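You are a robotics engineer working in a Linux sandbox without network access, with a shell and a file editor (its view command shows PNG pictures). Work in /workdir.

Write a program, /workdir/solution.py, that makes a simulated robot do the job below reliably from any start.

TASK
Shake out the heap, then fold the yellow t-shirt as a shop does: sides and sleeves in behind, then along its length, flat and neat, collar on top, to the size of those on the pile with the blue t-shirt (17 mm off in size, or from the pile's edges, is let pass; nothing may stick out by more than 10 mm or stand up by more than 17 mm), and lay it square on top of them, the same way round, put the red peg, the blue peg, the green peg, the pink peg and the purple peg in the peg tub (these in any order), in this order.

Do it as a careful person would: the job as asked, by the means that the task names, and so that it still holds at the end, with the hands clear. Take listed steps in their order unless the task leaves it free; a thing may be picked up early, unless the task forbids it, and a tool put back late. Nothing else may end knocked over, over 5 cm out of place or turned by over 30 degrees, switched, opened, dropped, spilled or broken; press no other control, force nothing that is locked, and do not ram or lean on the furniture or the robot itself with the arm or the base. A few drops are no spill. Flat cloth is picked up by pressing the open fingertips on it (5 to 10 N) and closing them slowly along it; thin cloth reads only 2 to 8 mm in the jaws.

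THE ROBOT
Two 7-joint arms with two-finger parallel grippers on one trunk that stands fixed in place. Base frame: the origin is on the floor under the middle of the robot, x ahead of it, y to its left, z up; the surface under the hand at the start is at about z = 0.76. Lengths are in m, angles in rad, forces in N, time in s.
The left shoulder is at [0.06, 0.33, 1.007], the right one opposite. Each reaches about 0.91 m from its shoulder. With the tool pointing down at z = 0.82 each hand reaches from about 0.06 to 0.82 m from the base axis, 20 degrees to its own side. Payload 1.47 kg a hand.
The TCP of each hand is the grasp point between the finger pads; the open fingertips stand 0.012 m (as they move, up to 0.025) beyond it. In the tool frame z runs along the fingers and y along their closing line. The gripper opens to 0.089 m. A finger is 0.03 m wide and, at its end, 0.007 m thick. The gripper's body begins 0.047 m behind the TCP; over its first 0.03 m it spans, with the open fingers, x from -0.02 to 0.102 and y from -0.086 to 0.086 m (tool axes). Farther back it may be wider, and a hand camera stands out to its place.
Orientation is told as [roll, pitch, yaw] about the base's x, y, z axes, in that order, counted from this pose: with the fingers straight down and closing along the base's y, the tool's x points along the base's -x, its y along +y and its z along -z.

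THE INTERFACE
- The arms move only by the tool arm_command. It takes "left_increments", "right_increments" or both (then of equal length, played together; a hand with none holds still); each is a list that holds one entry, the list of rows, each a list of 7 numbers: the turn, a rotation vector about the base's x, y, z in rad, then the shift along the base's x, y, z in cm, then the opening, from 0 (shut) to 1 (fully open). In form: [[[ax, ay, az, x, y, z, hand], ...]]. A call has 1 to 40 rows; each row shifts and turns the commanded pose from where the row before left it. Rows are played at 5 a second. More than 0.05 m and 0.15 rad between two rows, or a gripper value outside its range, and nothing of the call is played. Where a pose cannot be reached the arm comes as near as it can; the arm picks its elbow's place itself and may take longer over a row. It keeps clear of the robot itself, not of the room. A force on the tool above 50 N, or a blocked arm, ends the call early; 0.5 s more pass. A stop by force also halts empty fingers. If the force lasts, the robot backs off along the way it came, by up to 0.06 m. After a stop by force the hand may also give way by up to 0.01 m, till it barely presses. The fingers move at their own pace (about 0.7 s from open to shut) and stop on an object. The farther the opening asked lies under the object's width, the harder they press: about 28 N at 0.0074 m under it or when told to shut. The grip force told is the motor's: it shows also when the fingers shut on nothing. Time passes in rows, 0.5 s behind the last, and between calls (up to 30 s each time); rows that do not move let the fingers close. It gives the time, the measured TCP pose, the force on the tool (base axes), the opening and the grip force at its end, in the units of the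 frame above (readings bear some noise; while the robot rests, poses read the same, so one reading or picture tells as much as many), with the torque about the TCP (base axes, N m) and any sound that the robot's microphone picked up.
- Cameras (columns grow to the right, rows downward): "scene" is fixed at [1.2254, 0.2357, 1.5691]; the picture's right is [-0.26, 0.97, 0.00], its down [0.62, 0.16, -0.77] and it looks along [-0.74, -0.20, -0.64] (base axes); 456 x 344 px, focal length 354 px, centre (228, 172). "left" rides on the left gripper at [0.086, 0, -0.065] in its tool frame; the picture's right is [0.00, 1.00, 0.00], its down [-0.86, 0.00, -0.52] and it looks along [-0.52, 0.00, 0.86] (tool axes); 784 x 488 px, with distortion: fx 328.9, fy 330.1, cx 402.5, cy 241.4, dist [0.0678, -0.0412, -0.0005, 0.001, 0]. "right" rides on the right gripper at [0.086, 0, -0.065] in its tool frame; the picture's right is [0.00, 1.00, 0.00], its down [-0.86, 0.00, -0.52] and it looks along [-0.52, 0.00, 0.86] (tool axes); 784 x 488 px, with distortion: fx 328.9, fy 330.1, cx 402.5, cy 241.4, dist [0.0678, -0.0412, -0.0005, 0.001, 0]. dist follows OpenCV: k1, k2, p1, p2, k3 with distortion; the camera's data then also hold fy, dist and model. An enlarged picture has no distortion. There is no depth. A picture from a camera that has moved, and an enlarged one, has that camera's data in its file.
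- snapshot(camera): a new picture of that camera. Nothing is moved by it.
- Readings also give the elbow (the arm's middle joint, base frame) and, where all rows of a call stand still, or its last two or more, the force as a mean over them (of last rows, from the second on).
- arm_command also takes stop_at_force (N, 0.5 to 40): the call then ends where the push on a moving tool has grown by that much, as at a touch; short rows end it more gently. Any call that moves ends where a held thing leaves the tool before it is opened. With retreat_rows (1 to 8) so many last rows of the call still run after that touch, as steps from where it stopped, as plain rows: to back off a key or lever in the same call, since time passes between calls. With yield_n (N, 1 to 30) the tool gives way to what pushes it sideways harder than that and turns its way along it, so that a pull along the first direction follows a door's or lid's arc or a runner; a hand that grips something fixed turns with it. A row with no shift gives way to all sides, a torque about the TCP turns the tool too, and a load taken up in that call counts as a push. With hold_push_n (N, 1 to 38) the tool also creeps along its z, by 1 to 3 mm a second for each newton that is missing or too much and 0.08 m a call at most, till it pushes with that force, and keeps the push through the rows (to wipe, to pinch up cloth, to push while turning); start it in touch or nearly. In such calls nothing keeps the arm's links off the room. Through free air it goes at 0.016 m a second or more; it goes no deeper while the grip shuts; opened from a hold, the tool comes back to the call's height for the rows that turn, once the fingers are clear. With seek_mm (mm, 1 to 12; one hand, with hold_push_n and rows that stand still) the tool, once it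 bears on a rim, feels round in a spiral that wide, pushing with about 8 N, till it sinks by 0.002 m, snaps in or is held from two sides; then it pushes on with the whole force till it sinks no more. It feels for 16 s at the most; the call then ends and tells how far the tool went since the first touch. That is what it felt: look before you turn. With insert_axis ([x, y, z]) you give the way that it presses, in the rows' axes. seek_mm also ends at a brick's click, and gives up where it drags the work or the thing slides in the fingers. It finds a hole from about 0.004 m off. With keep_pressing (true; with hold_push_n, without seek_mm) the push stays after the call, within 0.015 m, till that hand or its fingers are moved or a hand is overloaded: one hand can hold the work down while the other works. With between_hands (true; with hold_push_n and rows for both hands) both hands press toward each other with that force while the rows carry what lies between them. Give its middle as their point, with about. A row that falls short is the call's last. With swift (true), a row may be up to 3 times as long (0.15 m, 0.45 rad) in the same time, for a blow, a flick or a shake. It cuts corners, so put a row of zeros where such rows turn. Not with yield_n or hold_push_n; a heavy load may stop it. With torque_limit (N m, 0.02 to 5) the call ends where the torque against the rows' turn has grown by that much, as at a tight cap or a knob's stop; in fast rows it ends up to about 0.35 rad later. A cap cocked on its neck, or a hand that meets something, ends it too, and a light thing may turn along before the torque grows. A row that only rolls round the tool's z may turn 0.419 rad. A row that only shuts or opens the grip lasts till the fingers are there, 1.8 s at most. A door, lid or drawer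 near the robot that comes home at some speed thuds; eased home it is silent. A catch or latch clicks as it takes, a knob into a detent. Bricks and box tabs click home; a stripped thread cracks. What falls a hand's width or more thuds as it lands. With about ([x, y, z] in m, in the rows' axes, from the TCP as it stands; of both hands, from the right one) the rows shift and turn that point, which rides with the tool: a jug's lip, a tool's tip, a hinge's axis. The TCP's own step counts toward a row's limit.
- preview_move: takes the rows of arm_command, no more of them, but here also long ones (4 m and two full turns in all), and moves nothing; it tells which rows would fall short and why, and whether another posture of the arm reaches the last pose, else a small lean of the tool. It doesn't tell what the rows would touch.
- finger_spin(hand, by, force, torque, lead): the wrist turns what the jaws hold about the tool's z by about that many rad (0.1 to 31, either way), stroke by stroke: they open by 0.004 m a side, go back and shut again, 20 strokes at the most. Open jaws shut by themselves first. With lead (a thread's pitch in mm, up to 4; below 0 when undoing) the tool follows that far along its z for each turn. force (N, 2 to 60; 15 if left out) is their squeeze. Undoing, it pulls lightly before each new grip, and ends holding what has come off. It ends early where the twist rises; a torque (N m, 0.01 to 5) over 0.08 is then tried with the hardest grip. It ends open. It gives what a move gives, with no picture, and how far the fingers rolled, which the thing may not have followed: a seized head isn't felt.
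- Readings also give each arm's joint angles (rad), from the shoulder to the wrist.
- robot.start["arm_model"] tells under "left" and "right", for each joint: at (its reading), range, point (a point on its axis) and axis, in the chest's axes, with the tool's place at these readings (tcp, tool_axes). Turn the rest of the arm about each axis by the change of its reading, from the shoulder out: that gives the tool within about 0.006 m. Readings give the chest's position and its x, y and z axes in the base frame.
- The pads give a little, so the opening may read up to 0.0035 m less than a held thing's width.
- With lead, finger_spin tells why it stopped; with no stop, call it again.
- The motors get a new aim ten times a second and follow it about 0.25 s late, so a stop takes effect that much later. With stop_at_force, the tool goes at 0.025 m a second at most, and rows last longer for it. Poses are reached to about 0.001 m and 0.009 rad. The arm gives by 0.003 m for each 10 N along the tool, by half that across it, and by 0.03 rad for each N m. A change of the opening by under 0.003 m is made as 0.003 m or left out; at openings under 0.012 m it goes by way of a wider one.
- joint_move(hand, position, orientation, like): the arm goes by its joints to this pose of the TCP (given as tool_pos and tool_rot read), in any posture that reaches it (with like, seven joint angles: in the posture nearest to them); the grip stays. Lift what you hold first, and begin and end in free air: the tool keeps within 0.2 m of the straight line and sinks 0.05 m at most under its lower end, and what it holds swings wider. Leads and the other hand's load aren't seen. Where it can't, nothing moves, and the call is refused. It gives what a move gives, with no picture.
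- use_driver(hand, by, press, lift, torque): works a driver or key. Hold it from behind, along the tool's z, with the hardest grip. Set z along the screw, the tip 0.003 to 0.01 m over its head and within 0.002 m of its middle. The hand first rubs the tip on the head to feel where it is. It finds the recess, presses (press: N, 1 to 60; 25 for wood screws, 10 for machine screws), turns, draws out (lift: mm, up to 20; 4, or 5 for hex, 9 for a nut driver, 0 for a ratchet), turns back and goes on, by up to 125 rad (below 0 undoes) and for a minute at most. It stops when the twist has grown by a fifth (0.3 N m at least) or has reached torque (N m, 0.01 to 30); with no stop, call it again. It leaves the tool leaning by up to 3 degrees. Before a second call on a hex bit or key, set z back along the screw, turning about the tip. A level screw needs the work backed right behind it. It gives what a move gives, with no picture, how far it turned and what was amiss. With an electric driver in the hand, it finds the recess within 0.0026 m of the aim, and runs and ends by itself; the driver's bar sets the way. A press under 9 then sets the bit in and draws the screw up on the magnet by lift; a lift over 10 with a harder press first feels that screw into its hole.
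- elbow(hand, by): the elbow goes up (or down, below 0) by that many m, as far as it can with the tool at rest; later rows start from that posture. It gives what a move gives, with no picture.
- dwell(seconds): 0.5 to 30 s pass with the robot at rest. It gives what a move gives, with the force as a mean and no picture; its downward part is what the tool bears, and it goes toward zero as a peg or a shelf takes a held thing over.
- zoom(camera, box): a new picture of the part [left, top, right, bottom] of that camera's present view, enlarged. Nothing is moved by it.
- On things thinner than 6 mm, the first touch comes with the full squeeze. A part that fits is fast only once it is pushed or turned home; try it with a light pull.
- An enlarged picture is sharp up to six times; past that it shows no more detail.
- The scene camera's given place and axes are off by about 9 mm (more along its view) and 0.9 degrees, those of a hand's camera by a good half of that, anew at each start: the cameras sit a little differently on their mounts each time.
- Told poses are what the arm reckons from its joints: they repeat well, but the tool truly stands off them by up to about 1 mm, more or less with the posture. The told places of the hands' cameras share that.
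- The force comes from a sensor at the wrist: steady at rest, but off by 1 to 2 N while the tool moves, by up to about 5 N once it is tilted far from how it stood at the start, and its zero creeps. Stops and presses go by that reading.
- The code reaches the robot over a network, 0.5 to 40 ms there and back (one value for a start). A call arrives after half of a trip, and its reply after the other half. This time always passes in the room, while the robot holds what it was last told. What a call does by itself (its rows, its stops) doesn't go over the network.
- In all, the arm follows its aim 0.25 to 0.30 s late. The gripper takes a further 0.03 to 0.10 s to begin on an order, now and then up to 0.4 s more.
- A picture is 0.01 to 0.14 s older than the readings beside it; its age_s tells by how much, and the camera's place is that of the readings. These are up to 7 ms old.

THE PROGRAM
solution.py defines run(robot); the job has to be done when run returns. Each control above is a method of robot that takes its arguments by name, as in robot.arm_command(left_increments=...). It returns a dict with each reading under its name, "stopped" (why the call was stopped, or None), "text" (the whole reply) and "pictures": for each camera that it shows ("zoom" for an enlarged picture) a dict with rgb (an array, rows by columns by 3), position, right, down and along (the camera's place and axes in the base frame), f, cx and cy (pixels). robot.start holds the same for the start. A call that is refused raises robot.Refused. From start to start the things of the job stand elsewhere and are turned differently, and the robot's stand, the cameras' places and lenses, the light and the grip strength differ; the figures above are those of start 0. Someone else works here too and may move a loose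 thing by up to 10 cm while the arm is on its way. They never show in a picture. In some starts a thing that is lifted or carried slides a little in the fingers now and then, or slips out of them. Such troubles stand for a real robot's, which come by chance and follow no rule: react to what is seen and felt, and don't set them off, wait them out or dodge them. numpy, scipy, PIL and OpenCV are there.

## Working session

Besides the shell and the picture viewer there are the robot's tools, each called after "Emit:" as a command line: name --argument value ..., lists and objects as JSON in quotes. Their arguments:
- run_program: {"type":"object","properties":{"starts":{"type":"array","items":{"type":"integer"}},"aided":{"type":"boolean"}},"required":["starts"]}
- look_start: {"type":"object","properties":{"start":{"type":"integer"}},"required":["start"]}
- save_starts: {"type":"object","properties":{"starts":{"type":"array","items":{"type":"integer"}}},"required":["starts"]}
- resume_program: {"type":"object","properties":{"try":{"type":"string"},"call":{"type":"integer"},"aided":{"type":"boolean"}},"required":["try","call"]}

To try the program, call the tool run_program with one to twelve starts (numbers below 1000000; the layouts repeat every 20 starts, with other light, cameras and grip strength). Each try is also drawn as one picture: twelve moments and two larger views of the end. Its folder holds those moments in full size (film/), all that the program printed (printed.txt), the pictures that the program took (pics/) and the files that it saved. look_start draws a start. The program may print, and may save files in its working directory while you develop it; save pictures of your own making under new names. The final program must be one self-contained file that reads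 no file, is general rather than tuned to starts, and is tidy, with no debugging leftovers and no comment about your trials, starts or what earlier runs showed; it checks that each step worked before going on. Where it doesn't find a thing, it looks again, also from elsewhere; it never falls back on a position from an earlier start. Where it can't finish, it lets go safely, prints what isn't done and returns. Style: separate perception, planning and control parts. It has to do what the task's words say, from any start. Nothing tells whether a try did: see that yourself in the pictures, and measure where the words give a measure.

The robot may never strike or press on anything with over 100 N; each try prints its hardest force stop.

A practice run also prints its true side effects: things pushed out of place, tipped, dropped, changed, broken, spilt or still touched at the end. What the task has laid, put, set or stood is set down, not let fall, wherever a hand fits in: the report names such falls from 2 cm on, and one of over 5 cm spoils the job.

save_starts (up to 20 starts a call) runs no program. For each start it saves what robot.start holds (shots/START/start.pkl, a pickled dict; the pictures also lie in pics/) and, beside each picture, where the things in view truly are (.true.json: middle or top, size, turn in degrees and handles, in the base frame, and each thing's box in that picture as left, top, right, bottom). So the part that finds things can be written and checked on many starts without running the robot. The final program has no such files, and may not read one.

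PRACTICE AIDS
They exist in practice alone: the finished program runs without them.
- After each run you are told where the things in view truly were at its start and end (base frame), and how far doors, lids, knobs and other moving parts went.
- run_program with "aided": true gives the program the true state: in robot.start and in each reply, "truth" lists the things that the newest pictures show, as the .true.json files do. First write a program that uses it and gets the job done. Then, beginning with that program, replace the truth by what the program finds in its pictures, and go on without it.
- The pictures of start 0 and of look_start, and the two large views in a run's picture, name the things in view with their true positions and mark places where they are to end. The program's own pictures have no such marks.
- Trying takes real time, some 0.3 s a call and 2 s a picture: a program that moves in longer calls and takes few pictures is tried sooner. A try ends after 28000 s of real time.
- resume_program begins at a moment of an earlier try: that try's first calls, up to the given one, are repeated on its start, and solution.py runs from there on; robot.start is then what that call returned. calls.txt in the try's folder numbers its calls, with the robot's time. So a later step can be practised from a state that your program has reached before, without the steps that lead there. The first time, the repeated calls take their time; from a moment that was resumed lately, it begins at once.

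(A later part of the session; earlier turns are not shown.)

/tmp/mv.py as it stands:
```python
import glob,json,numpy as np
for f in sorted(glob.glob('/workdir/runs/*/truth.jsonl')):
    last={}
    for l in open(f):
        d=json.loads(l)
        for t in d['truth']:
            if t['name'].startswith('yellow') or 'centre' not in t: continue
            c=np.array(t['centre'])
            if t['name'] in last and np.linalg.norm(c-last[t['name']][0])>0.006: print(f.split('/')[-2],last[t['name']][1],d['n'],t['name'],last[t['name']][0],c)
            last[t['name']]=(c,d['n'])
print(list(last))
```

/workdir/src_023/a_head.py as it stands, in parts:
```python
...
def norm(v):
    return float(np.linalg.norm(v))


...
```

```bash
cd /workdir; python3 - <<'E'
import glob,json,numpy as np
n=0
for f in sorted(glob.glob('/workdir/runs/*/truth.jsonl')):
    last={}; n+=1
    for l in open(f):
        d=json.loads(l)
        for t in d['truth']:
            if t['name'].startswith('yellow'): continue
            c=np.array(t.get('centre',t.get('top')))
            if t['name'] in last and np.linalg.norm((c-last[t['name']][0])[:2])>0.012 and (c[2]<0.776 and 'peg' in t['name'] and c[1]>-0.29 or not t['name'].endswith('peg')): print(f.split('/')[-2],last[t['name']][1],d['n'],t['name'],last[t['name']][0],c)
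            last[t['name']]=(c,d['n'])
print(n,list(last))
E
grep -h -i -E "slip|slid|left the|someone" runs/02*/notes.txt runs/02*/printed.txt | cut -c1-200 | sort | uniq -c | head
```

```text
014_start100 1 1 lid [ 0.65  -0.505  0.997] [ 0.68  -0.635  0.985]
014_start100 1 2 lid [ 0.68  -0.635  0.985] [ 0.65  -0.505  0.997]
014_start100 2 2 lid [ 0.65  -0.505  0.997] [ 0.68  -0.635  0.985]
014_start100 2 5 lid [ 0.68  -0.635  0.985] [ 0.65  -0.505  0.997]
014_start101 5 5 lid [ 0.65  -0.505  0.997] [ 0.68  -0.635  0.985]
014_start101 5 7 lid [ 0.68  -0.635  0.985] [ 0.65  -0.505  0.997]
014_start101 7 7 lid [ 0.65  -0.505  0.997] [ 0.68  -0.635  0.985]
014_start101 7 10 lid [ 0.68  -0.635  0.985] [ 0.65  -0.505  0.997]
014_start101 10 10 lid [ 0.65  -0.505  0.997] [ 0.68  -0.635  0.985]
014_start101 10 11 lid [ 0.68  -0.635  0.985] [ 0.65  -0.505  0.997]
014_start101 11 11 lid [ 0.65  -0.505  0.997] [ 0.68  -0.635  0.985]
014_start101 11 13 lid [ 0.68  -0.635  0.985] [ 0.65  -0.505  0.997]
014_start102 5 5 lid [ 0.65  -0.505  0.997] [ 0.68  -0.635  0.985]
014_start102 5 7 lid [ 0.68  -0.635  0.985] [ 0.65  -0.505  0.997]
014_start102 7 7 lid [ 0.65  -0.505  0.997] [ 0.68  -0.635  0.985]
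014_start102 7 10 lid [ 0.68  -0.635  0.985] [ 0.65  -0.505  0.997]
014_start102 10 10 lid [ 0.65  -0.505  0.997] [ 0.68  -0.635  0.985]
014_start102 10 11 lid [ 0.68  -0.635  0.985] [ 0.65  -0.505  0.997]
014_start102 11 11 lid [ 0.65  -0.505  0.997] [ 0.68  -0.635  0.985]
014_start102 11 14 lid [ 0.68  -0.635  0.985] [ 0.65  -0.505  0.997]
014_start103 1 1 lid [ 0.65  -0.505  0.997] [ 0.68  -0.635  0.985]
014_start103 1 2 lid [ 0.68  -0.635  0.985] [ 0.65  -0.505  0.997]
014_start103 2 2 lid [ 0.65  -0.505  0.997] [ 0.68  -0.635  0.985]
014_start103 2 5 lid [ 0.68  -0.635  0.985] [ 0.65  -0.505  0.997]
014_start110 1 1 lid [ 0.65  -0.505  0.997] [ 0.68  -0.635  0.985]
014_start110 1 2 lid [ 0.68  -0.635  0.985] [ 0.65  -0.505  0.997]
014_start110 2 2 lid [ 0.65  -0.505  0.997] [ 0.68  -0.635  0.985]
014_start110 2 5 lid [ 0.68  -0.635  0.985] [ 0.65  -0.505  0.997]
014_start110 5 5 lid [ 0.65  -0.505  0.997] [ 0.68  -0.635  0.985]
014_start110 5 7 lid [ 0.68  -0.635  0.985] [ 0.65  -0.505  0.997]
014_start110 7 7 lid [ 0.65  -0.505  0.997] [ 0.68  -0.635  0.985]
014_start110 7 10 lid [ 0.68  -0.635  0.985] [ 0.65  -0.505  0.997]
014_start110 10 10 lid [ 0.65  -0.505  0.997] [ 0.68  -0.635  0.985]
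014_start110 10 11 lid [ 0.68  -0.635  0.985] [ 0.65  -0.505  0.997]
014_start110 11 11 lid [ 0.65  -0.505  0.997] [ 0.68  -0.635  0.985]
014_start110 11 14 lid [ 0.68  -0.635  0.985] [ 0.65  -0.505  0.997]
014_start113 5 5 lid [ 0.65  -0.505  0.997] [ 0.68  -0.635  0.985]
014_start113 5 7 lid [ 0.68  -0.635  0.985] [ 0.65  -0.505  0.997]
014_start113 7 7 lid [ 0.65  -0.505  0.997] [ 0.68  -0.635  0.985]
014_start113 7 10 lid [ 0.68  -0.635  0.985] [ 0.65  -0.505  0.997]
014_start113 10 10 lid [ 0.65  -0.505  0.997] [ 0.68  -0.635  0.985]
014_start113 10 11 lid [ 0.68  -0.635  0.985] [ 0.65  -0.505  0.997]
014_start113 11 11 lid [ 0.65  -0.505  0.997] [ 0.68  -0.635  0.985]
014_start113 11 13 lid [ 0.68  -0.635  0.985] [ 0.65  -0.505  0.997]
014_start117 5 5 lid [ 0.65  -0.505  0.997] [ 0.68  -0.635  0.985]
014_start117 5 7 lid [ 0.68  -0.635  0.985] [ 0.65  -0.505  0.997]
016_start100 4 8 lid [1.001 0.376 0.771] [ 0.65  -0.505  0.997]
016_start100 13 13 lid [ 0.65  -0.505  0.997] [ 0.68  -0.635  0.985]
016_start100 13 18 lid [ 0.68  -0.635  0.985] [ 0.65  -0.505  0.997]
017_start120 1 1 lid [ 0.65  -0.505  0.997] [ 0.68  -0.635  0.985]
017_start120 1 2 lid [ 0.68  -0.635  0.985] [ 0.65  -0.505  0.997]
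017_start120 2 2 lid [ 0.65  -0.505  0.997] [ 0.68  -0.635  0.985]
017_start120 2 5 lid [ 0.68  -0.635  0.985] [ 0.65  -0.505  0.997]
017_start121 1 1 lid [ 0.65  -0.505  0.997] [ 0.68  -0.635  0.985]
017_start121 1 2 lid [ 0.68  -0.635  0.985] [ 0.65  -0.505  0.997]
017_start121 2 2 lid [ 0.65  -0.505  0.997] [ 0.68  -0.635  0.985]
017_start121 2 5 lid [ 0.68  -0.635  0.985] [ 0.65  -0.505  0.997]
017_start122 5 5 lid [ 0.65  -0.505  0.997] [ 0.68  -0.635  0.985]
017_start122 5 7 lid [ 0.68  -0.635  0.985] [ 0.65  -0.505  0.997]
017_start122 7 7 lid [ 0.65  -0.505  0.997] [ 0.68  -0.635  0.985]
017_start122 7 10 lid [ 0.68  -0.635  0.985] [ 0.65  -0.505  0.997]
017_start122 10 10 lid [ 0.65  -0.505  0.997] [ 0.68  -0.635  0.985]
017_start122 10 11 lid [ 0.68  -0.635  0.985] [ 0.65  -0.505  0.997]
017_start122 11 11 lid [ 0.65  -0.505  0.997] [ 0.68  -0.635  0.985]
017_start122 11 14 lid [ 0.68  -0.635  0.985] [ 0.65  -0.505  0.997]
017_start123 1 1 lid [ 0.65  -0.505  0.997] [ 0.68  -0.635  0.985]
017_start123 1 2 lid [ 0.68  -0.635  0.985] [ 0.65  -0.505  0.997]
017_start123 2 2 lid [ 0.65  -0.505  0.997] [ 0.68  -0.635  0.985]
017_start123 2 5 lid [ 0.68  -0.635  0.985] [ 0.65  -0.505  0.997]
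017_start123 101 112 folded blue t-shirt [ 0.455 -0.226  0.791] [ 0.475 -0.255  0.791]
017_start123 101 112 folded white t-shirt [ 0.465 -0.222  0.77 ] [ 0.488 -0.256  0.77 ]
017_start124 5 5 lid [ 0.65  -0.505  0.997] [ 0.68  -0.635  0.985]
017_start124 5 7 lid [ 0.68  -0.635  0.985] [ 0.65  -0.505  0.997]
017_start124 81 92 folded blue t-shirt [ 0.442 -0.203  0.791] [ 0.43  -0.203  0.791]
017_start124 97 105 folded blue t-shirt [ 0.43  -0.203  0.791] [ 0.449 -0.198  0.791]
017_start124 97 105 folded white t-shirt [ 0.442 -0.197  0.77 ] [ 0.461 -0.19   0.77 ]
017_start124 125 138 folded blue t-shirt [ 0.453 -0.204  0.791] [ 0.474 -0.227  0.791]
017_start124 125 138 folded white t-shirt [ 0.463 -0.2    0.77 ] [ 0.481 -0.212  0.77 ]
017_start125 5 5 lid [ 0.65  -0.505  0.997] [ 0.68  -0.635  0.985]
017_start125 5 7 lid [ 0.68  -0.635  0.985] [ 0.65  -0.505  0.997]
017_start125 7 7 lid [ 0.65  -0.505  0.997] [ 0.68  -0.635  0.985]
017_start125 7 10 lid [ 0.68  -0.635  0.985] [ 0.65  -0.505  0.997]
017_start125 10 10 lid [ 0.65  -0.505  0.997] [ 0.68  -0.635  0.985]
017_start125 10 11 lid [ 0.68  -0.635  0.985] [ 0.65  -0.505  0.997]
017_start125 11 11 lid [ 0.65  -0.505  0.997] [ 0.68  -0.635  0.985]
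017_start125 11 13 lid [ 0.68  -0.635  0.985] [ 0.65  -0.505  0.997]
017_start125 183 183 lid [ 0.65  -0.505  0.997] [ 0.68  -0.635  0.985]
017_start125 183 185 lid [ 0.68  -0.635  0.985] [ 0.65  -0.505  0.997]
017_start125 191 191 lid [ 0.65  -0.505  0.997] [ 0.68  -0.635  0.985]
017_start125 191 196 lid [ 0.68  -0.635  0.985] [ 0.65  -0.505  0.997]
017_start125 196 196 lid [ 0.65  -0.505  0.997] [ 0.68  -0.635  0.985]
017_start125 196 198 lid [ 0.68  -0.635  0.985] [ 0.65  -0.505  0.997]
017_start125 204 204 lid [ 0.65  -0.505  0.997] [ 0.68  -0.635  0.985]
017_start125 204 209 lid [ 0.68  -0.635  0.985] [ 0.65  -0.505  0.997]
017_start125 209 209 lid [ 0.65  -0.505  0.997] [ 0.68  -0.635  0.985]
017_start125 209 211 lid [ 0.68  -0.635  0.985] [ 0.65  -0.505  0.997]
017_start125 217 217 lid [ 0.65  -0.505  0.997] [ 0.68  -0.635  0.985]
017_start125 217 222 lid [ 0.68  -0.635  0.985] [ 0.65  -0.505  0.997]
017_start125 222 222 lid [ 0.65  -0.505  0.997] [ 0.68  -0.635  0.985]
017_start125 222 224 lid [ 0.68  -0.635  0.985] [ 0.65  -0.505  0.997]
017_start125 230 230 lid [ 0.65  -0.505  0.997] [ 0.68  -0.635  0.985]
017_start125 230 235 lid [ 0.68  -0.635  0.985] [ 0.65  -0.505  0.997]
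017_start125 235 235 lid [ 0.65  -0.505  0.997] [ 0.68  -0.635  0.985]
017_start125 235 237 lid [ 0.68  -0.635  0.985] [ 0.65  -0.505  0.997]
017_start125 243 243 lid [ 0.65  -0.505  0.997] [ 0.68  -0.635  0.985]
017_start125 243 248 lid [ 0.68  -0.635  0.985] [ 0.65  -0.505  0.997]
017_start125 248 248 lid [ 0.65  -0.505  0.997] [ 0.68  -0.635  0.985]
017_start125 248 250 lid [ 0.68  -0.635  0.985] [ 0.65  -0.505  0.997]
017_start126 1 1 lid [ 0.65  -0.505  0.997] [ 0.68  -0.635  0.985]
017_start126 1 2 lid [ 0.68  -0.635  0.985] [ 0.65  -0.505  0.997]
017_start126 2 2 lid [ 0.65  -0.505  0.997] [ 0.68  -0.635  0.985]
017_start126 2 5 lid [ 0.68  -0.635  0.985] [ 0.65  -0.505  0.997]
017_start127 1 1 lid [ 0.65  -0.505  0.997] [ 0.68  -0.635  0.985]
017_start127 1 2 lid [ 0.68  -0.635  0.985] [ 0.65  -0.505  0.997]
017_start127 2 2 lid [ 0.65  -0.505  0.997] [ 0.68  -0.635  0.985]
017_start127 2 5 lid [ 0.68  -0.635  0.985] [ 0.65  -0.505  0.997]
017_start127 167 167 lid [ 0.65  -0.505  0.997] [ 0.68  -0.635  0.985]
017_start127 167 169 lid [ 0.68  -0.635  0.985] [ 0.65  -0.505  0.997]
017_start127 175 175 lid [ 0.65  -0.505  0.997] [ 0.68  -0.635  0.985]
017_start127 175 180 lid [ 0.68  -0.635  0.985] [ 0.65  -0.505  0.997]
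017_start127 180 180 lid [ 0.65  -0.505  0.997] [ 0.68  -0.635  0.985]
017_start127 180 182 lid [ 0.68  -0.635  0.985] [ 0.65  -0.505  0.997]
017_start127 188 188 lid [ 0.65  -0.505  0.997] [ 0.68  -0.635  0.985]
017_start127 188 193 lid [ 0.68  -0.635  0.985] [ 0.65  -0.505  0.997]
017_start127 193 193 lid [ 0.65  -0.505  0.997] [ 0.68  -0.635  0.985]
017_start127 193 195 lid [ 0.68  -0.635  0.985] [ 0.65  -0.505  0.997]
017_start127 201 201 lid [ 0.65  -0.505  0.997] [ 0.68  -0.635  0.985]
017_start127 201 206 lid [ 0.68  -0.635  0.985] [ 0.65  -0.505  0.997]
017_start127 206 206 lid [ 0.65  -0.505  0.997] [ 0.68  -0.635  0.985]
017_start127 206 214 lid [ 0.68  -0.635  0.985] [ 0.65  -0.505  0.997]
017_start127 214 214 lid [ 0.65  -0.505  0.997] [ 0.68  -0.635  0.985]
017_start127 214 219 lid [ 0.68  -0.635  0.985] [ 0.65  -0.505  0.997]
017_start127 219 219 lid [ 0.65  -0.505  0.997] [ 0.68  -0.635  0.985]
017_start127 219 221 lid [ 0.68  -0.635  0.985] [ 0.65  -0.505  0.997]
017_start127 227 227 lid [ 0.65  -0.505  0.997] [ 0.68  -0.635  0.985]
017_start127 227 232 lid [ 0.68  -0.635  0.985] [ 0.65  -0.505  0.997]
017_start127 232 232 lid [ 0.65  -0.505  0.997] [ 0.68  -0.635  0.985]
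017_start127 232 234 lid [ 0.68  -0.635  0.985] [ 0.65  -0.505  0.997]
017_start128 5 5 lid [ 0.65  -0.505  0.997] [ 0.68  -0.635  0.985]
017_start128 5 7 lid [ 0.68  -0.635  0.985] [ 0.65  -0.505  0.997]
017_start128 7 7 lid [ 0.65  -0.505  0.997] [ 0.68  -0.635  0.985]
017_start128 7 10 lid [ 0.68  -0.635  0.985] [ 0.65  -0.505  0.997]
017_start128 10 10 lid [ 0.65  -0.505  0.997] [ 0.68  -0.635  0.985]
017_start128 10 11 lid [ 0.68  -0.635  0.985] [ 0.65  -0.505  0.997]
017_start128 11 11 lid [ 0.65  -0.505  0.997] [ 0.68  -0.635  0.985]
017_start128 11 13 lid [ 0.68  -0.635  0.985] [ 0.65  -0.505  0.997]
017_start128 195 195 lid [ 0.65  -0.505  0.997] [ 0.68  -0.635  0.985]
017_start128 195 197 lid [ 0.68  -0.635  0.985] [ 0.65  -0.505  0.997]
017_start128 203 203 lid [ 0.65  -0.505  0.997] [ 0.68  -0.635  0.985]
017_start128 203 208 lid [ 0.68  -0.635  0.985] [ 0.65  -0.505  0.997]
017_start128 208 208 lid [ 0.65  -0.505  0.997] [ 0.68  -0.635  0.985]
017_start128 208 210 lid [ 0.68  -0.635  0.985] [ 0.65  -0.505  0.997]
017_start128 216 216 lid [ 0.65  -0.505  0.997] [ 0.68  -0.635  0.985]
017_start128 216 221 lid [ 0.68  -0.635  0.985] [ 0.65  -0.505  0.997]
017_start128 221 221 lid [ 0.65  -0.505  0.997] [ 0.68  -0.635  0.985]
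017_start128 221 223 lid [ 0.68  -0.635  0.985] [ 0.65  -0.505  0.997]
017_start128 229 229 lid [ 0.65  -0.505  0.997] [ 0.68  -0.635  0.985]
017_start128 229 234 lid [ 0.68  -0.635  0.985] [ 0.65  -0.505  0.997]
017_start128 234 234 lid [ 0.65  -0.505  0.997] [ 0.68  -0.635  0.985]
017_start128 234 236 lid [ 0.68  -0.635  0.985] [ 0.65  -0.505  0.997]
017_start128 242 242 lid [ 0.65  -0.505  0.997] [ 0.68  -0.635  0.985]
017_start128 242 247 lid [ 0.68  -0.635  0.985] [ 0.65  -0.505  0.997]
017_start128 247 247 lid [ 0.65  -0.505  0.997] [ 0.68  -0.635  0.985]
017_start128 247 249 lid [ 0.68  -0.635  0.985] [ 0.65  -0.505  0.997]
017_start128 255 255 lid [ 0.65  -0.505  0.997] [ 0.68  -0.635  0.985]
017_start128 255 260 lid [ 0.68  -0.635  0.985] [ 0.65  -0.505  0.997]
017_start128 260 260 lid [ 0.65  -0.505  0.997] [ 0.68  -0.635  0.985]
017_start128 260 262 lid [ 0.68  -0.635  0.985] [ 0.65  -0.505  0.997]
017_start129 1 1 lid [ 0.65  -0.505  0.997] [ 0.68  -0.635  0.985]
017_start129 1 2 lid [ 0.68  -0.635  0.985] [ 0.65  -0.505  0.997]
017_start129 2 2 lid [ 0.65  -0.505  0.997] [ 0.68  -0.635  0.985]
017_start129 2 5 lid [ 0.68  -0.635  0.985] [ 0.65  -0.505  0.997]
017_start129 95 99 folded blue t-shirt [ 0.446 -0.219  0.791] [ 0.449 -0.267  0.791]
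017_start129 95 99 folded white t-shirt [ 0.456 -0.219  0.77 ] [ 0.468 -0.263  0.77 ]
017_start133 5 5 lid [ 0.65  -0.505  0.997] [ 0.68  -0.635  0.985]
017_start133 5 7 lid [ 0.68  -0.635  0.985] [ 0.65  -0.505  0.997]
017_start134 1 1 lid [ 0.55  -0.505  0.997] [ 0.58  -0.635  0.985]
017_start134 1 2 lid [ 0.58  -0.635  0.985] [ 0.55  -0.505  0.997]
017_start134 2 2 lid [ 0.55  -0.505  0.997] [ 0.58  -0.635  0.985]
017_start134 2 5 lid [ 0.58  -0.635  0.985] [ 0.55  -0.505  0.997]
017_start134 5 5 lid [ 0.55  -0.505  0.997] [ 0.58  -0.635  0.985]
017_start134 5 7 lid [ 0.58  -0.635  0.985] [ 0.55  -0.505  0.997]
017_start134 7 7 lid [ 0.55  -0.505  0.997] [ 0.58  -0.635  0.985]
017_start134 7 10 lid [ 0.58  -0.635  0.985] [ 0.55  -0.505  0.997]
017_start134 10 10 lid [ 0.55  -0.505  0.997] [ 0.58  -0.635  0.985]
017_start134 10 11 lid [ 0.58  -0.635  0.985] [ 0.55  -0.505  0.997]
017_start134 11 11 lid [ 0.55  -0.505  0.997] [ 0.58  -0.635  0.985]
017_start134 11 13 lid [ 0.58  -0.635  0.985] [ 0.55  -0.505  0.997]
017_start134 194 213 folded blue t-shirt [ 0.33  -0.234  0.791] [ 0.318 -0.267  0.791]
017_start134 194 213 folded white t-shirt [ 0.34  -0.231  0.77 ] [ 0.33  -0.263  0.77 ]
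018_start135 5 5 lid [ 0.65  -0.505  0.997] [ 0.68  -0.635  0.985]
018_start135 5 7 lid [ 0.68  -0.635  0.985] [ 0.65  -0.505  0.997]
018_start136 1 1 lid [ 0.65  -0.505  0.997] [ 0.68  -0.635  0.985]
018_start136 1 2 lid [ 0.68  -0.635  0.985] [ 0.65  -0.505  0.997]
018_start136 2 2 lid [ 0.65  -0.505  0.997] [ 0.68  -0.635  0.985]
018_start136 2 5 lid [ 0.68  -0.635  0.985] [ 0.65  -0.505  0.997]
018_start137 1 1 lid [ 0.65  -0.505  0.997] [ 0.68  -0.635  0.985]
018_start137 1 2 lid [ 0.68  -0.635  0.985] [ 0.65  -0.505  0.997]
018_start137 2 2 lid [ 0.65  -0.505  0.997] [ 0.68  -0.635  0.985]
018_start137 2 5 lid [ 0.68  -0.635  0.985] [ 0.65  -0.505  0.997]
018_start138 5 5 lid [ 0.65  -0.505  0.997] [ 0.68  -0.635  0.985]
018_start138 5 7 lid [ 0.68  -0.635  0.985] [ 0.65  -0.505  0.997]
018_start138 7 7 lid [ 0.65  -0.505  0.997] [ 0.68  -0.635  0.985]
018_start138 7 10 lid [ 0.68  -0.635  0.985] [ 0.65  -0.505  0.997]
018_start138 10 10 lid [ 0.65  -0.505  0.997] [ 0.68  -0.635  0.985]
018_start138 10 11 lid [ 0.68  -0.635  0.985] [ 0.65  -0.505  0.997]
018_start138 11 11 lid [ 0.65  -0.505  0.997] [ 0.68  -0.635  0.985]
018_start138 11 14 lid [ 0.68  -0.635  0.985] [ 0.65  -0.505  0.997]
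018_start139 1 1 lid [ 0.65  -0.505  0.997] [ 0.68  -0.635  0.985]
018_start139 1 2 lid [ 0.68  -0.635  0.985] [ 0.65  -0.505  0.997]
018_start139 2 2 lid [ 0.65  -0.505  0.997] [ 0.68  -0.635  0.985]
018_start139 2 5 lid [ 0.68  -0.635  0.985] [ 0.65  -0.505  0.997]
018_start140 5 5 lid [ 0.65  -0.505  0.997] [ 0.68  -0.635  0.985]
018_start140 5 7 lid [ 0.68  -0.635  0.985] [ 0.65  -0.505  0.997]
018_start142 5 5 lid [ 0.65  -0.505  0.997] [ 0.68  -0.635  0.985]
018_start142 5 7 lid [ 0.68  -0.635  0.985] [ 0.65  -0.505  0.997]
< truncated lines 217-453 >
...63 10 11 lid [ 0.68  -0.635  0.985] [ 0.65  -0.505  0.997]
023_start163 11 11 lid [ 0.65  -0.505  0.997] [ 0.68  -0.635  0.985]
023_start163 11 14 lid [ 0.68  -0.635  0.985] [ 0.65  -0.505  0.997]
023_start163 105 105 lid [ 0.65  -0.505  0.997] [ 0.68  -0.635  0.985]
023_start163 105 107 lid [ 0.68  -0.635  0.985] [ 0.65  -0.505  0.997]
023_start163 113 113 lid [ 0.65  -0.505  0.997] [ 0.68  -0.635  0.985]
023_start163 113 118 lid [ 0.68  -0.635  0.985] [ 0.65  -0.505  0.997]
023_start163 118 118 lid [ 0.65  -0.505  0.997] [ 0.68  -0.635  0.985]
023_start163 118 120 lid [ 0.68  -0.635  0.985] [ 0.65  -0.505  0.997]
023_start163 126 126 lid [ 0.65  -0.505  0.997] [ 0.68  -0.635  0.985]
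023_start163 126 131 lid [ 0.68  -0.635  0.985] [ 0.65  -0.505  0.997]
023_start163 131 131 lid [ 0.65  -0.505  0.997] [ 0.68  -0.635  0.985]
023_start163 131 133 lid [ 0.68  -0.635  0.985] [ 0.65  -0.505  0.997]
023_start163 139 139 lid [ 0.65  -0.505  0.997] [ 0.68  -0.635  0.985]
023_start163 139 144 lid [ 0.68  -0.635  0.985] [ 0.65  -0.505  0.997]
023_start163 144 144 lid [ 0.65  -0.505  0.997] [ 0.68  -0.635  0.985]
023_start163 144 146 lid [ 0.68  -0.635  0.985] [ 0.65  -0.505  0.997]
023_start163 152 152 lid [ 0.65  -0.505  0.997] [ 0.68  -0.635  0.985]
023_start163 152 157 lid [ 0.68  -0.635  0.985] [ 0.65  -0.505  0.997]
023_start163 157 157 lid [ 0.65  -0.505  0.997] [ 0.68  -0.635  0.985]
023_start163 157 159 lid [ 0.68  -0.635  0.985] [ 0.65  -0.505  0.997]
023_start163 165 165 lid [ 0.65  -0.505  0.997] [ 0.68  -0.635  0.985]
023_start163 165 170 lid [ 0.68  -0.635  0.985] [ 0.65  -0.505  0.997]
023_start163 170 170 lid [ 0.65  -0.505  0.997] [ 0.68  -0.635  0.985]
023_start163 170 172 lid [ 0.68  -0.635  0.985] [ 0.65  -0.505  0.997]
023_start164 5 5 lid [ 0.65  -0.505  0.997] [ 0.68  -0.635  0.985]
023_start164 5 7 lid [ 0.68  -0.635  0.985] [ 0.65  -0.505  0.997]
023_start164 7 7 lid [ 0.65  -0.505  0.997] [ 0.68  -0.635  0.985]
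023_start164 7 10 lid [ 0.68  -0.635  0.985] [ 0.65  -0.505  0.997]
023_start164 10 10 lid [ 0.65  -0.505  0.997] [ 0.68  -0.635  0.985]
023_start164 10 11 lid [ 0.68  -0.635  0.985] [ 0.65  -0.505  0.997]
023_start164 11 11 lid [ 0.65  -0.505  0.997] [ 0.68  -0.635  0.985]
023_start164 11 14 lid [ 0.68  -0.635  0.985] [ 0.65  -0.505  0.997]
023_start164 250 250 lid [ 0.65  -0.505  0.997] [ 0.68  -0.635  0.985]
023_start164 250 252 lid [ 0.68  -0.635  0.985] [ 0.65  -0.505  0.997]
023_start164 258 258 lid [ 0.65  -0.505  0.997] [ 0.68  -0.635  0.985]
023_start164 258 263 lid [ 0.68  -0.635  0.985] [ 0.65  -0.505  0.997]
023_start164 263 263 lid [ 0.65  -0.505  0.997] [ 0.68  -0.635  0.985]
023_start164 263 265 lid [ 0.68  -0.635  0.985] [ 0.65  -0.505  0.997]
023_start164 271 271 lid [ 0.65  -0.505  0.997] [ 0.68  -0.635  0.985]
023_start164 271 276 lid [ 0.68  -0.635  0.985] [ 0.65  -0.505  0.997]
023_start164 276 276 lid [ 0.65  -0.505  0.997] [ 0.68  -0.635  0.985]
023_start164 276 278 lid [ 0.68  -0.635  0.985] [ 0.65  -0.505  0.997]
023_start164 284 284 lid [ 0.65  -0.505  0.997] [ 0.68  -0.635  0.985]
023_start164 284 289 lid [ 0.68  -0.635  0.985] [ 0.65  -0.505  0.997]
023_start164 289 289 lid [ 0.65  -0.505  0.997] [ 0.68  -0.635  0.985]
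023_start164 289 291 lid [ 0.68  -0.635  0.985] [ 0.65  -0.505  0.997]
023_start164 297 297 lid [ 0.65  -0.505  0.997] [ 0.68  -0.635  0.985]
023_start164 297 302 lid [ 0.68  -0.635  0.985] [ 0.65  -0.505  0.997]
023_start164 302 302 lid [ 0.65  -0.505  0.997] [ 0.68  -0.635  0.985]
023_start164 302 304 lid [ 0.68  -0.635  0.985] [ 0.65  -0.505  0.997]
023_start164 310 310 lid [ 0.65  -0.505  0.997] [ 0.68  -0.635  0.985]
023_start164 310 315 lid [ 0.68  -0.635  0.985] [ 0.65  -0.505  0.997]
023_start164 315 315 lid [ 0.65  -0.505  0.997] [ 0.68  -0.635  0.985]
023_start164 315 317 lid [ 0.68  -0.635  0.985] [ 0.65  -0.505  0.997]
023_start165 5 5 lid [ 0.65  -0.505  0.997] [ 0.68  -0.635  0.985]
023_start165 5 7 lid [ 0.68  -0.635  0.985] [ 0.65  -0.505  0.997]
023_start165 7 7 lid [ 0.65  -0.505  0.997] [ 0.68  -0.635  0.985]
023_start165 7 10 lid [ 0.68  -0.635  0.985] [ 0.65  -0.505  0.997]
023_start165 10 10 lid [ 0.65  -0.505  0.997] [ 0.68  -0.635  0.985]
023_start165 10 11 lid [ 0.68  -0.635  0.985] [ 0.65  -0.505  0.997]
023_start165 11 11 lid [ 0.65  -0.505  0.997] [ 0.68  -0.635  0.985]
023_start165 11 14 lid [ 0.68  -0.635  0.985] [ 0.65  -0.505  0.997]
023_start165 285 285 lid [ 0.65  -0.505  0.997] [ 0.68  -0.635  0.985]
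023_start165 285 287 lid [ 0.68  -0.635  0.985] [ 0.65  -0.505  0.997]
023_start165 293 293 lid [ 0.65  -0.505  0.997] [ 0.68  -0.635  0.985]
023_start165 293 298 lid [ 0.68  -0.635  0.985] [ 0.65  -0.505  0.997]
023_start165 298 298 lid [ 0.65  -0.505  0.997] [ 0.68  -0.635  0.985]
023_start165 298 300 lid [ 0.68  -0.635  0.985] [ 0.65  -0.505  0.997]
023_start165 306 306 lid [ 0.65  -0.505  0.997] [ 0.68  -0.635  0.985]
023_start165 306 311 lid [ 0.68  -0.635  0.985] [ 0.65  -0.505  0.997]
023_start165 311 311 lid [ 0.65  -0.505  0.997] [ 0.68  -0.635  0.985]
023_start165 311 313 lid [ 0.68  -0.635  0.985] [ 0.65  -0.505  0.997]
023_start165 319 319 lid [ 0.65  -0.505  0.997] [ 0.68  -0.635  0.985]
023_start165 319 324 lid [ 0.68  -0.635  0.985] [ 0.65  -0.505  0.997]
023_start165 324 324 lid [ 0.65  -0.505  0.997] [ 0.68  -0.635  0.985]
023_start165 324 326 lid [ 0.68  -0.635  0.985] [ 0.65  -0.505  0.997]
023_start165 332 332 lid [ 0.65  -0.505  0.997] [ 0.68  -0.635  0.985]
023_start165 332 337 lid [ 0.68  -0.635  0.985] [ 0.65  -0.505  0.997]
023_start165 337 337 lid [ 0.65  -0.505  0.997] [ 0.68  -0.635  0.985]
023_start165 337 339 lid [ 0.68  -0.635  0.985] [ 0.65  -0.505  0.997]
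023_start165 345 345 lid [ 0.65  -0.505  0.997] [ 0.68  -0.635  0.985]
023_start165 345 350 lid [ 0.68  -0.635  0.985] [ 0.65  -0.505  0.997]
023_start165 350 350 lid [ 0.65  -0.505  0.997] [ 0.68  -0.635  0.985]
023_start165 350 352 lid [ 0.68  -0.635  0.985] [ 0.65  -0.505  0.997]
023_start166 1 1 lid [ 0.65  -0.505  0.997] [ 0.68  -0.635  0.985]
023_start166 1 2 lid [ 0.68  -0.635  0.985] [ 0.65  -0.505  0.997]
023_start166 2 2 lid [ 0.65  -0.505  0.997] [ 0.68  -0.635  0.985]
023_start166 2 5 lid [ 0.68  -0.635  0.985] [ 0.65  -0.505  0.997]
023_start166 141 141 lid [ 0.65  -0.505  0.997] [ 0.68  -0.635  0.985]
023_start166 141 143 lid [ 0.68  -0.635  0.985] [ 0.65  -0.505  0.997]
023_start166 149 149 lid [ 0.65  -0.505  0.997] [ 0.68  -0.635  0.985]
023_start166 149 154 lid [ 0.68  -0.635  0.985] [ 0.65  -0.505  0.997]
023_start166 154 154 lid [ 0.65  -0.505  0.997] [ 0.68  -0.635  0.985]
023_start166 154 156 lid [ 0.68  -0.635  0.985] [ 0.65  -0.505  0.997]
023_start166 162 162 lid [ 0.65  -0.505  0.997] [ 0.68  -0.635  0.985]
023_start166 162 167 lid [ 0.68  -0.635  0.985] [ 0.65  -0.505  0.997]
023_start166 167 167 lid [ 0.65  -0.505  0.997] [ 0.68  -0.635  0.985]
023_start166 167 169 lid [ 0.68  -0.635  0.985] [ 0.65  -0.505  0.997]
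023_start166 175 175 lid [ 0.65  -0.505  0.997] [ 0.68  -0.635  0.985]
023_start166 175 180 lid [ 0.68  -0.635  0.985] [ 0.65  -0.505  0.997]
023_start166 180 180 lid [ 0.65  -0.505  0.997] [ 0.68  -0.635  0.985]
023_start166 180 182 lid [ 0.68  -0.635  0.985] [ 0.65  -0.505  0.997]
023_start166 188 188 lid [ 0.65  -0.505  0.997] [ 0.68  -0.635  0.985]
023_start166 188 193 lid [ 0.68  -0.635  0.985] [ 0.65  -0.505  0.997]
023_start166 193 193 lid [ 0.65  -0.505  0.997] [ 0.68  -0.635  0.985]
023_start166 193 195 lid [ 0.68  -0.635  0.985] [ 0.65  -0.505  0.997]
023_start166 201 201 lid [ 0.65  -0.505  0.997] [ 0.68  -0.635  0.985]
023_start166 201 206 lid [ 0.68  -0.635  0.985] [ 0.65  -0.505  0.997]
023_start166 206 206 lid [ 0.65  -0.505  0.997] [ 0.68  -0.635  0.985]
023_start166 206 208 lid [ 0.68  -0.635  0.985] [ 0.65  -0.505  0.997]
023_start167 5 5 lid [ 0.65  -0.505  0.997] [ 0.68  -0.635  0.985]
023_start167 5 7 lid [ 0.68  -0.635  0.985] [ 0.65  -0.505  0.997]
023_start167 7 7 lid [ 0.65  -0.505  0.997] [ 0.68  -0.635  0.985]
023_start167 7 10 lid [ 0.68  -0.635  0.985] [ 0.65  -0.505  0.997]
023_start167 10 10 lid [ 0.65  -0.505  0.997] [ 0.68  -0.635  0.985]
023_start167 10 11 lid [ 0.68  -0.635  0.985] [ 0.65  -0.505  0.997]
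023_start167 11 11 lid [ 0.65  -0.505  0.997] [ 0.68  -0.635  0.985]
023_start167 11 14 lid [ 0.68  -0.635  0.985] [ 0.65  -0.505  0.997]
023_start167 144 144 lid [ 0.65  -0.505  0.997] [ 0.68  -0.635  0.985]
023_start167 144 146 lid [ 0.68  -0.635  0.985] [ 0.65  -0.505  0.997]
023_start167 152 152 lid [ 0.65  -0.505  0.997] [ 0.68  -0.635  0.985]
023_start167 152 157 lid [ 0.68  -0.635  0.985] [ 0.65  -0.505  0.997]
023_start167 157 157 lid [ 0.65  -0.505  0.997] [ 0.68  -0.635  0.985]
023_start167 157 159 lid [ 0.68  -0.635  0.985] [ 0.65  -0.505  0.997]
023_start167 165 165 lid [ 0.65  -0.505  0.997] [ 0.68  -0.635  0.985]
023_start167 165 170 lid [ 0.68  -0.635  0.985] [ 0.65  -0.505  0.997]
023_start167 170 170 lid [ 0.65  -0.505  0.997] [ 0.68  -0.635  0.985]
023_start167 170 172 lid [ 0.68  -0.635  0.985] [ 0.65  -0.505  0.997]
023_start167 178 178 lid [ 0.65  -0.505  0.997] [ 0.68  -0.635  0.985]
023_start167 178 183 lid [ 0.68  -0.635  0.985] [ 0.65  -0.505  0.997]
023_start167 183 183 lid [ 0.65  -0.505  0.997] [ 0.68  -0.635  0.985]
023_start167 183 185 lid [ 0.68  -0.635  0.985] [ 0.65  -0.505  0.997]
023_start167 191 191 lid [ 0.65  -0.505  0.997] [ 0.68  -0.635  0.985]
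023_start167 191 196 lid [ 0.68  -0.635  0.985] [ 0.65  -0.505  0.997]
023_start167 196 196 lid [ 0.65  -0.505  0.997] [ 0.68  -0.635  0.985]
023_start167 196 198 lid [ 0.68  -0.635  0.985] [ 0.65  -0.505  0.997]
023_start167 204 204 lid [ 0.65  -0.505  0.997] [ 0.68  -0.635  0.985]
023_start167 204 209 lid [ 0.68  -0.635  0.985] [ 0.65  -0.505  0.997]
023_start167 209 209 lid [ 0.65  -0.505  0.997] [ 0.68  -0.635  0.985]
023_start167 209 211 lid [ 0.68  -0.635  0.985] [ 0.65  -0.505  0.997]
023_start168 5 5 lid [ 0.65  -0.505  0.997] [ 0.68  -0.635  0.985]
023_start168 5 7 lid [ 0.68  -0.635  0.985] [ 0.65  -0.505  0.997]
023_start168 7 7 lid [ 0.65  -0.505  0.997] [ 0.68  -0.635  0.985]
023_start168 7 10 lid [ 0.68  -0.635  0.985] [ 0.65  -0.505  0.997]
023_start168 10 10 lid [ 0.65  -0.505  0.997] [ 0.68  -0.635  0.985]
023_start168 10 11 lid [ 0.68  -0.635  0.985] [ 0.65  -0.505  0.997]
023_start168 11 11 lid [ 0.65  -0.505  0.997] [ 0.68  -0.635  0.985]
023_start168 11 13 lid [ 0.68  -0.635  0.985] [ 0.65  -0.505  0.997]
023_start168 147 147 lid [ 0.65  -0.505  0.997] [ 0.68  -0.635  0.985]
023_start168 147 149 lid [ 0.68  -0.635  0.985] [ 0.65  -0.505  0.997]
023_start168 155 155 lid [ 0.65  -0.505  0.997] [ 0.68  -0.635  0.985]
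023_start168 155 160 lid [ 0.68  -0.635  0.985] [ 0.65  -0.505  0.997]
023_start168 160 160 lid [ 0.65  -0.505  0.997] [ 0.68  -0.635  0.985]
023_start168 160 162 lid [ 0.68  -0.635  0.985] [ 0.65  -0.505  0.997]
023_start168 168 168 lid [ 0.65  -0.505  0.997] [ 0.68  -0.635  0.985]
023_start168 168 173 lid [ 0.68  -0.635  0.985] [ 0.65  -0.505  0.997]
023_start168 173 173 lid [ 0.65  -0.505  0.997] [ 0.68  -0.635  0.985]
023_start168 173 175 lid [ 0.68  -0.635  0.985] [ 0.65  -0.505  0.997]
023_start168 181 181 lid [ 0.65  -0.505  0.997] [ 0.68  -0.635  0.985]
023_start168 181 186 lid [ 0.68  -0.635  0.985] [ 0.65  -0.505  0.997]
023_start168 186 186 lid [ 0.65  -0.505  0.997] [ 0.68  -0.635  0.985]
023_start168 186 188 lid [ 0.68  -0.635  0.985] [ 0.65  -0.505  0.997]
023_start168 194 194 lid [ 0.65  -0.505  0.997] [ 0.68  -0.635  0.985]
023_start168 194 199 lid [ 0.68  -0.635  0.985] [ 0.65  -0.505  0.997]
023_start168 199 199 lid [ 0.65  -0.505  0.997] [ 0.68  -0.635  0.985]
023_start168 199 201 lid [ 0.68  -0.635  0.985] [ 0.65  -0.505  0.997]
023_start168 207 207 lid [ 0.65  -0.505  0.997] [ 0.68  -0.635  0.985]
023_start168 207 212 lid [ 0.68  -0.635  0.985] [ 0.65  -0.505  0.997]
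023_start168 212 212 lid [ 0.65  -0.505  0.997] [ 0.68  -0.635  0.985]
023_start168 212 214 lid [ 0.68  -0.635  0.985] [ 0.65  -0.505  0.997]
023_start169 5 5 lid [ 0.65  -0.505  0.997] [ 0.68  -0.635  0.985]
023_start169 5 7 lid [ 0.68  -0.635  0.985] [ 0.65  -0.505  0.997]
023_start169 7 7 lid [ 0.65  -0.505  0.997] [ 0.68  -0.635  0.985]
023_start169 7 10 lid [ 0.68  -0.635  0.985] [ 0.65  -0.505  0.997]
023_start169 10 10 lid [ 0.65  -0.505  0.997] [ 0.68  -0.635  0.985]
023_start169 10 11 lid [ 0.68  -0.635  0.985] [ 0.65  -0.505  0.997]
023_start169 11 11 lid [ 0.65  -0.505  0.997] [ 0.68  -0.635  0.985]
023_start169 11 14 lid [ 0.68  -0.635  0.985] [ 0.65  -0.505  0.997]
023_start169 110 110 lid [ 0.65  -0.505  0.997] [ 0.68  -0.635  0.985]
023_start169 110 112 lid [ 0.68  -0.635  0.985] [ 0.65  -0.505  0.997]
023_start169 118 118 lid [ 0.65  -0.505  0.997] [ 0.68  -0.635  0.985]
023_start169 118 123 lid [ 0.68  -0.635  0.985] [ 0.65  -0.505  0.997]
023_start169 123 123 lid [ 0.65  -0.505  0.997] [ 0.68  -0.635  0.985]
023_start169 123 125 lid [ 0.68  -0.635  0.985] [ 0.65  -0.505  0.997]
023_start169 131 131 lid [ 0.65  -0.505  0.997] [ 0.68  -0.635  0.985]
023_start169 131 136 lid [ 0.68  -0.635  0.985] [ 0.65  -0.505  0.997]
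023_start169 136 136 lid [ 0.65  -0.505  0.997] [ 0.68  -0.635  0.985]
023_start169 136 138 lid [ 0.68  -0.635  0.985] [ 0.65  -0.505  0.997]
023_start169 144 144 lid [ 0.65  -0.505  0.997] [ 0.68  -0.635  0.985]
023_start169 144 149 lid [ 0.68  -0.635  0.985] [ 0.65  -0.505  0.997]
023_start169 149 149 lid [ 0.65  -0.505  0.997] [ 0.68  -0.635  0.985]
023_start169 149 151 lid [ 0.68  -0.635  0.985] [ 0.65  -0.505  0.997]
023_start169 157 157 lid [ 0.65  -0.505  0.997] [ 0.68  -0.635  0.985]
023_start169 157 162 lid [ 0.68  -0.635  0.985] [ 0.65  -0.505  0.997]
023_start169 162 162 lid [ 0.65  -0.505  0.997] [ 0.68  -0.635  0.985]
023_start169 162 164 lid [ 0.68  -0.635  0.985] [ 0.65  -0.505  0.997]
023_start169 170 170 lid [ 0.65  -0.505  0.997] [ 0.68  -0.635  0.985]
023_start169 170 175 lid [ 0.68  -0.635  0.985] [ 0.65  -0.505  0.997]
023_start169 175 175 lid [ 0.65  -0.505  0.997] [ 0.68  -0.635  0.985]
023_start169 175 177 lid [ 0.68  -0.635  0.985] [ 0.65  -0.505  0.997]
023_start174 5 5 lid [ 0.55  -0.505  0.997] [ 0.58  -0.635  0.985]
023_start174 5 7 lid [ 0.58  -0.635  0.985] [ 0.55  -0.505  0.997]
023_start174 232 232 lid [ 0.55  -0.505  0.997] [ 0.58  -0.635  0.985]
023_start174 232 234 lid [ 0.58  -0.635  0.985] [ 0.55  -0.505  0.997]
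59 ['red peg', 'peg tub', 'blue peg', 'green peg', 'pink peg', 'purple peg', 'folded blue t-shirt', 'folded white t-shirt', 'lid', 'little wooden board', 'orange flask', 'drinking bottle', 'bag of snacks', 'pot holder', 'toothpick tube', 'fork', 'brown plate', 'bag of rolls']
      1 #133 [317s r2977]    STOP stopped in row 15 (right hand): the held thing left the tool; the commanded pose is now the measured one
      1 #133 [317s r2977] TROUBLE in let_go stopped in row 15 (right hand): the held thing left the tool; the commanded pose is now the measured one
```

```bash
cd /workdir; python3 /tmp/mv.py | grep -v " lid " | awk '{ if ($4=="folded" || $4=="peg" || $4=="little") print }' | grep -v white | cut -c1-150 | head -30
```

```text
017_start123 101 112 folded blue t-shirt [ 0.455 -0.226  0.791] [ 0.475 -0.255  0.791]
017_start124 81 92 folded blue t-shirt [ 0.442 -0.203  0.791] [ 0.43  -0.203  0.791]
017_start124 97 105 folded blue t-shirt [ 0.43  -0.203  0.791] [ 0.449 -0.198  0.791]
017_start124 105 116 folded blue t-shirt [ 0.449 -0.198  0.791] [ 0.453 -0.204  0.791]
017_start124 125 138 folded blue t-shirt [ 0.453 -0.204  0.791] [ 0.474 -0.227  0.791]
017_start129 95 99 folded blue t-shirt [ 0.446 -0.219  0.791] [ 0.449 -0.267  0.791]
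017_start134 151 160 folded blue t-shirt [ 0.338 -0.227  0.791] [ 0.33  -0.227  0.791]
017_start134 174 185 folded blue t-shirt [ 0.33  -0.227  0.791] [ 0.33  -0.234  0.791]
017_start134 194 213 folded blue t-shirt [ 0.33  -0.234  0.791] [ 0.318 -0.267  0.791]
018_start142 33 120 little wooden board [ 0.678 -0.165  0.764] [ 0.697 -0.139  0.764]
021_start151 90 137 little wooden board [ 0.689 -0.156  0.764] [ 0.697 -0.145  0.764]
021_start153 129 148 little wooden board [ 0.678 -0.165  0.764] [ 0.688 -0.149  0.764]
021_start153 167 187 little wooden board [ 0.688 -0.149  0.764] [ 0.7   -0.132  0.764]
023_start163 74 86 folded blue t-shirt [ 0.455 -0.226  0.791] [ 0.446 -0.226  0.791]
```

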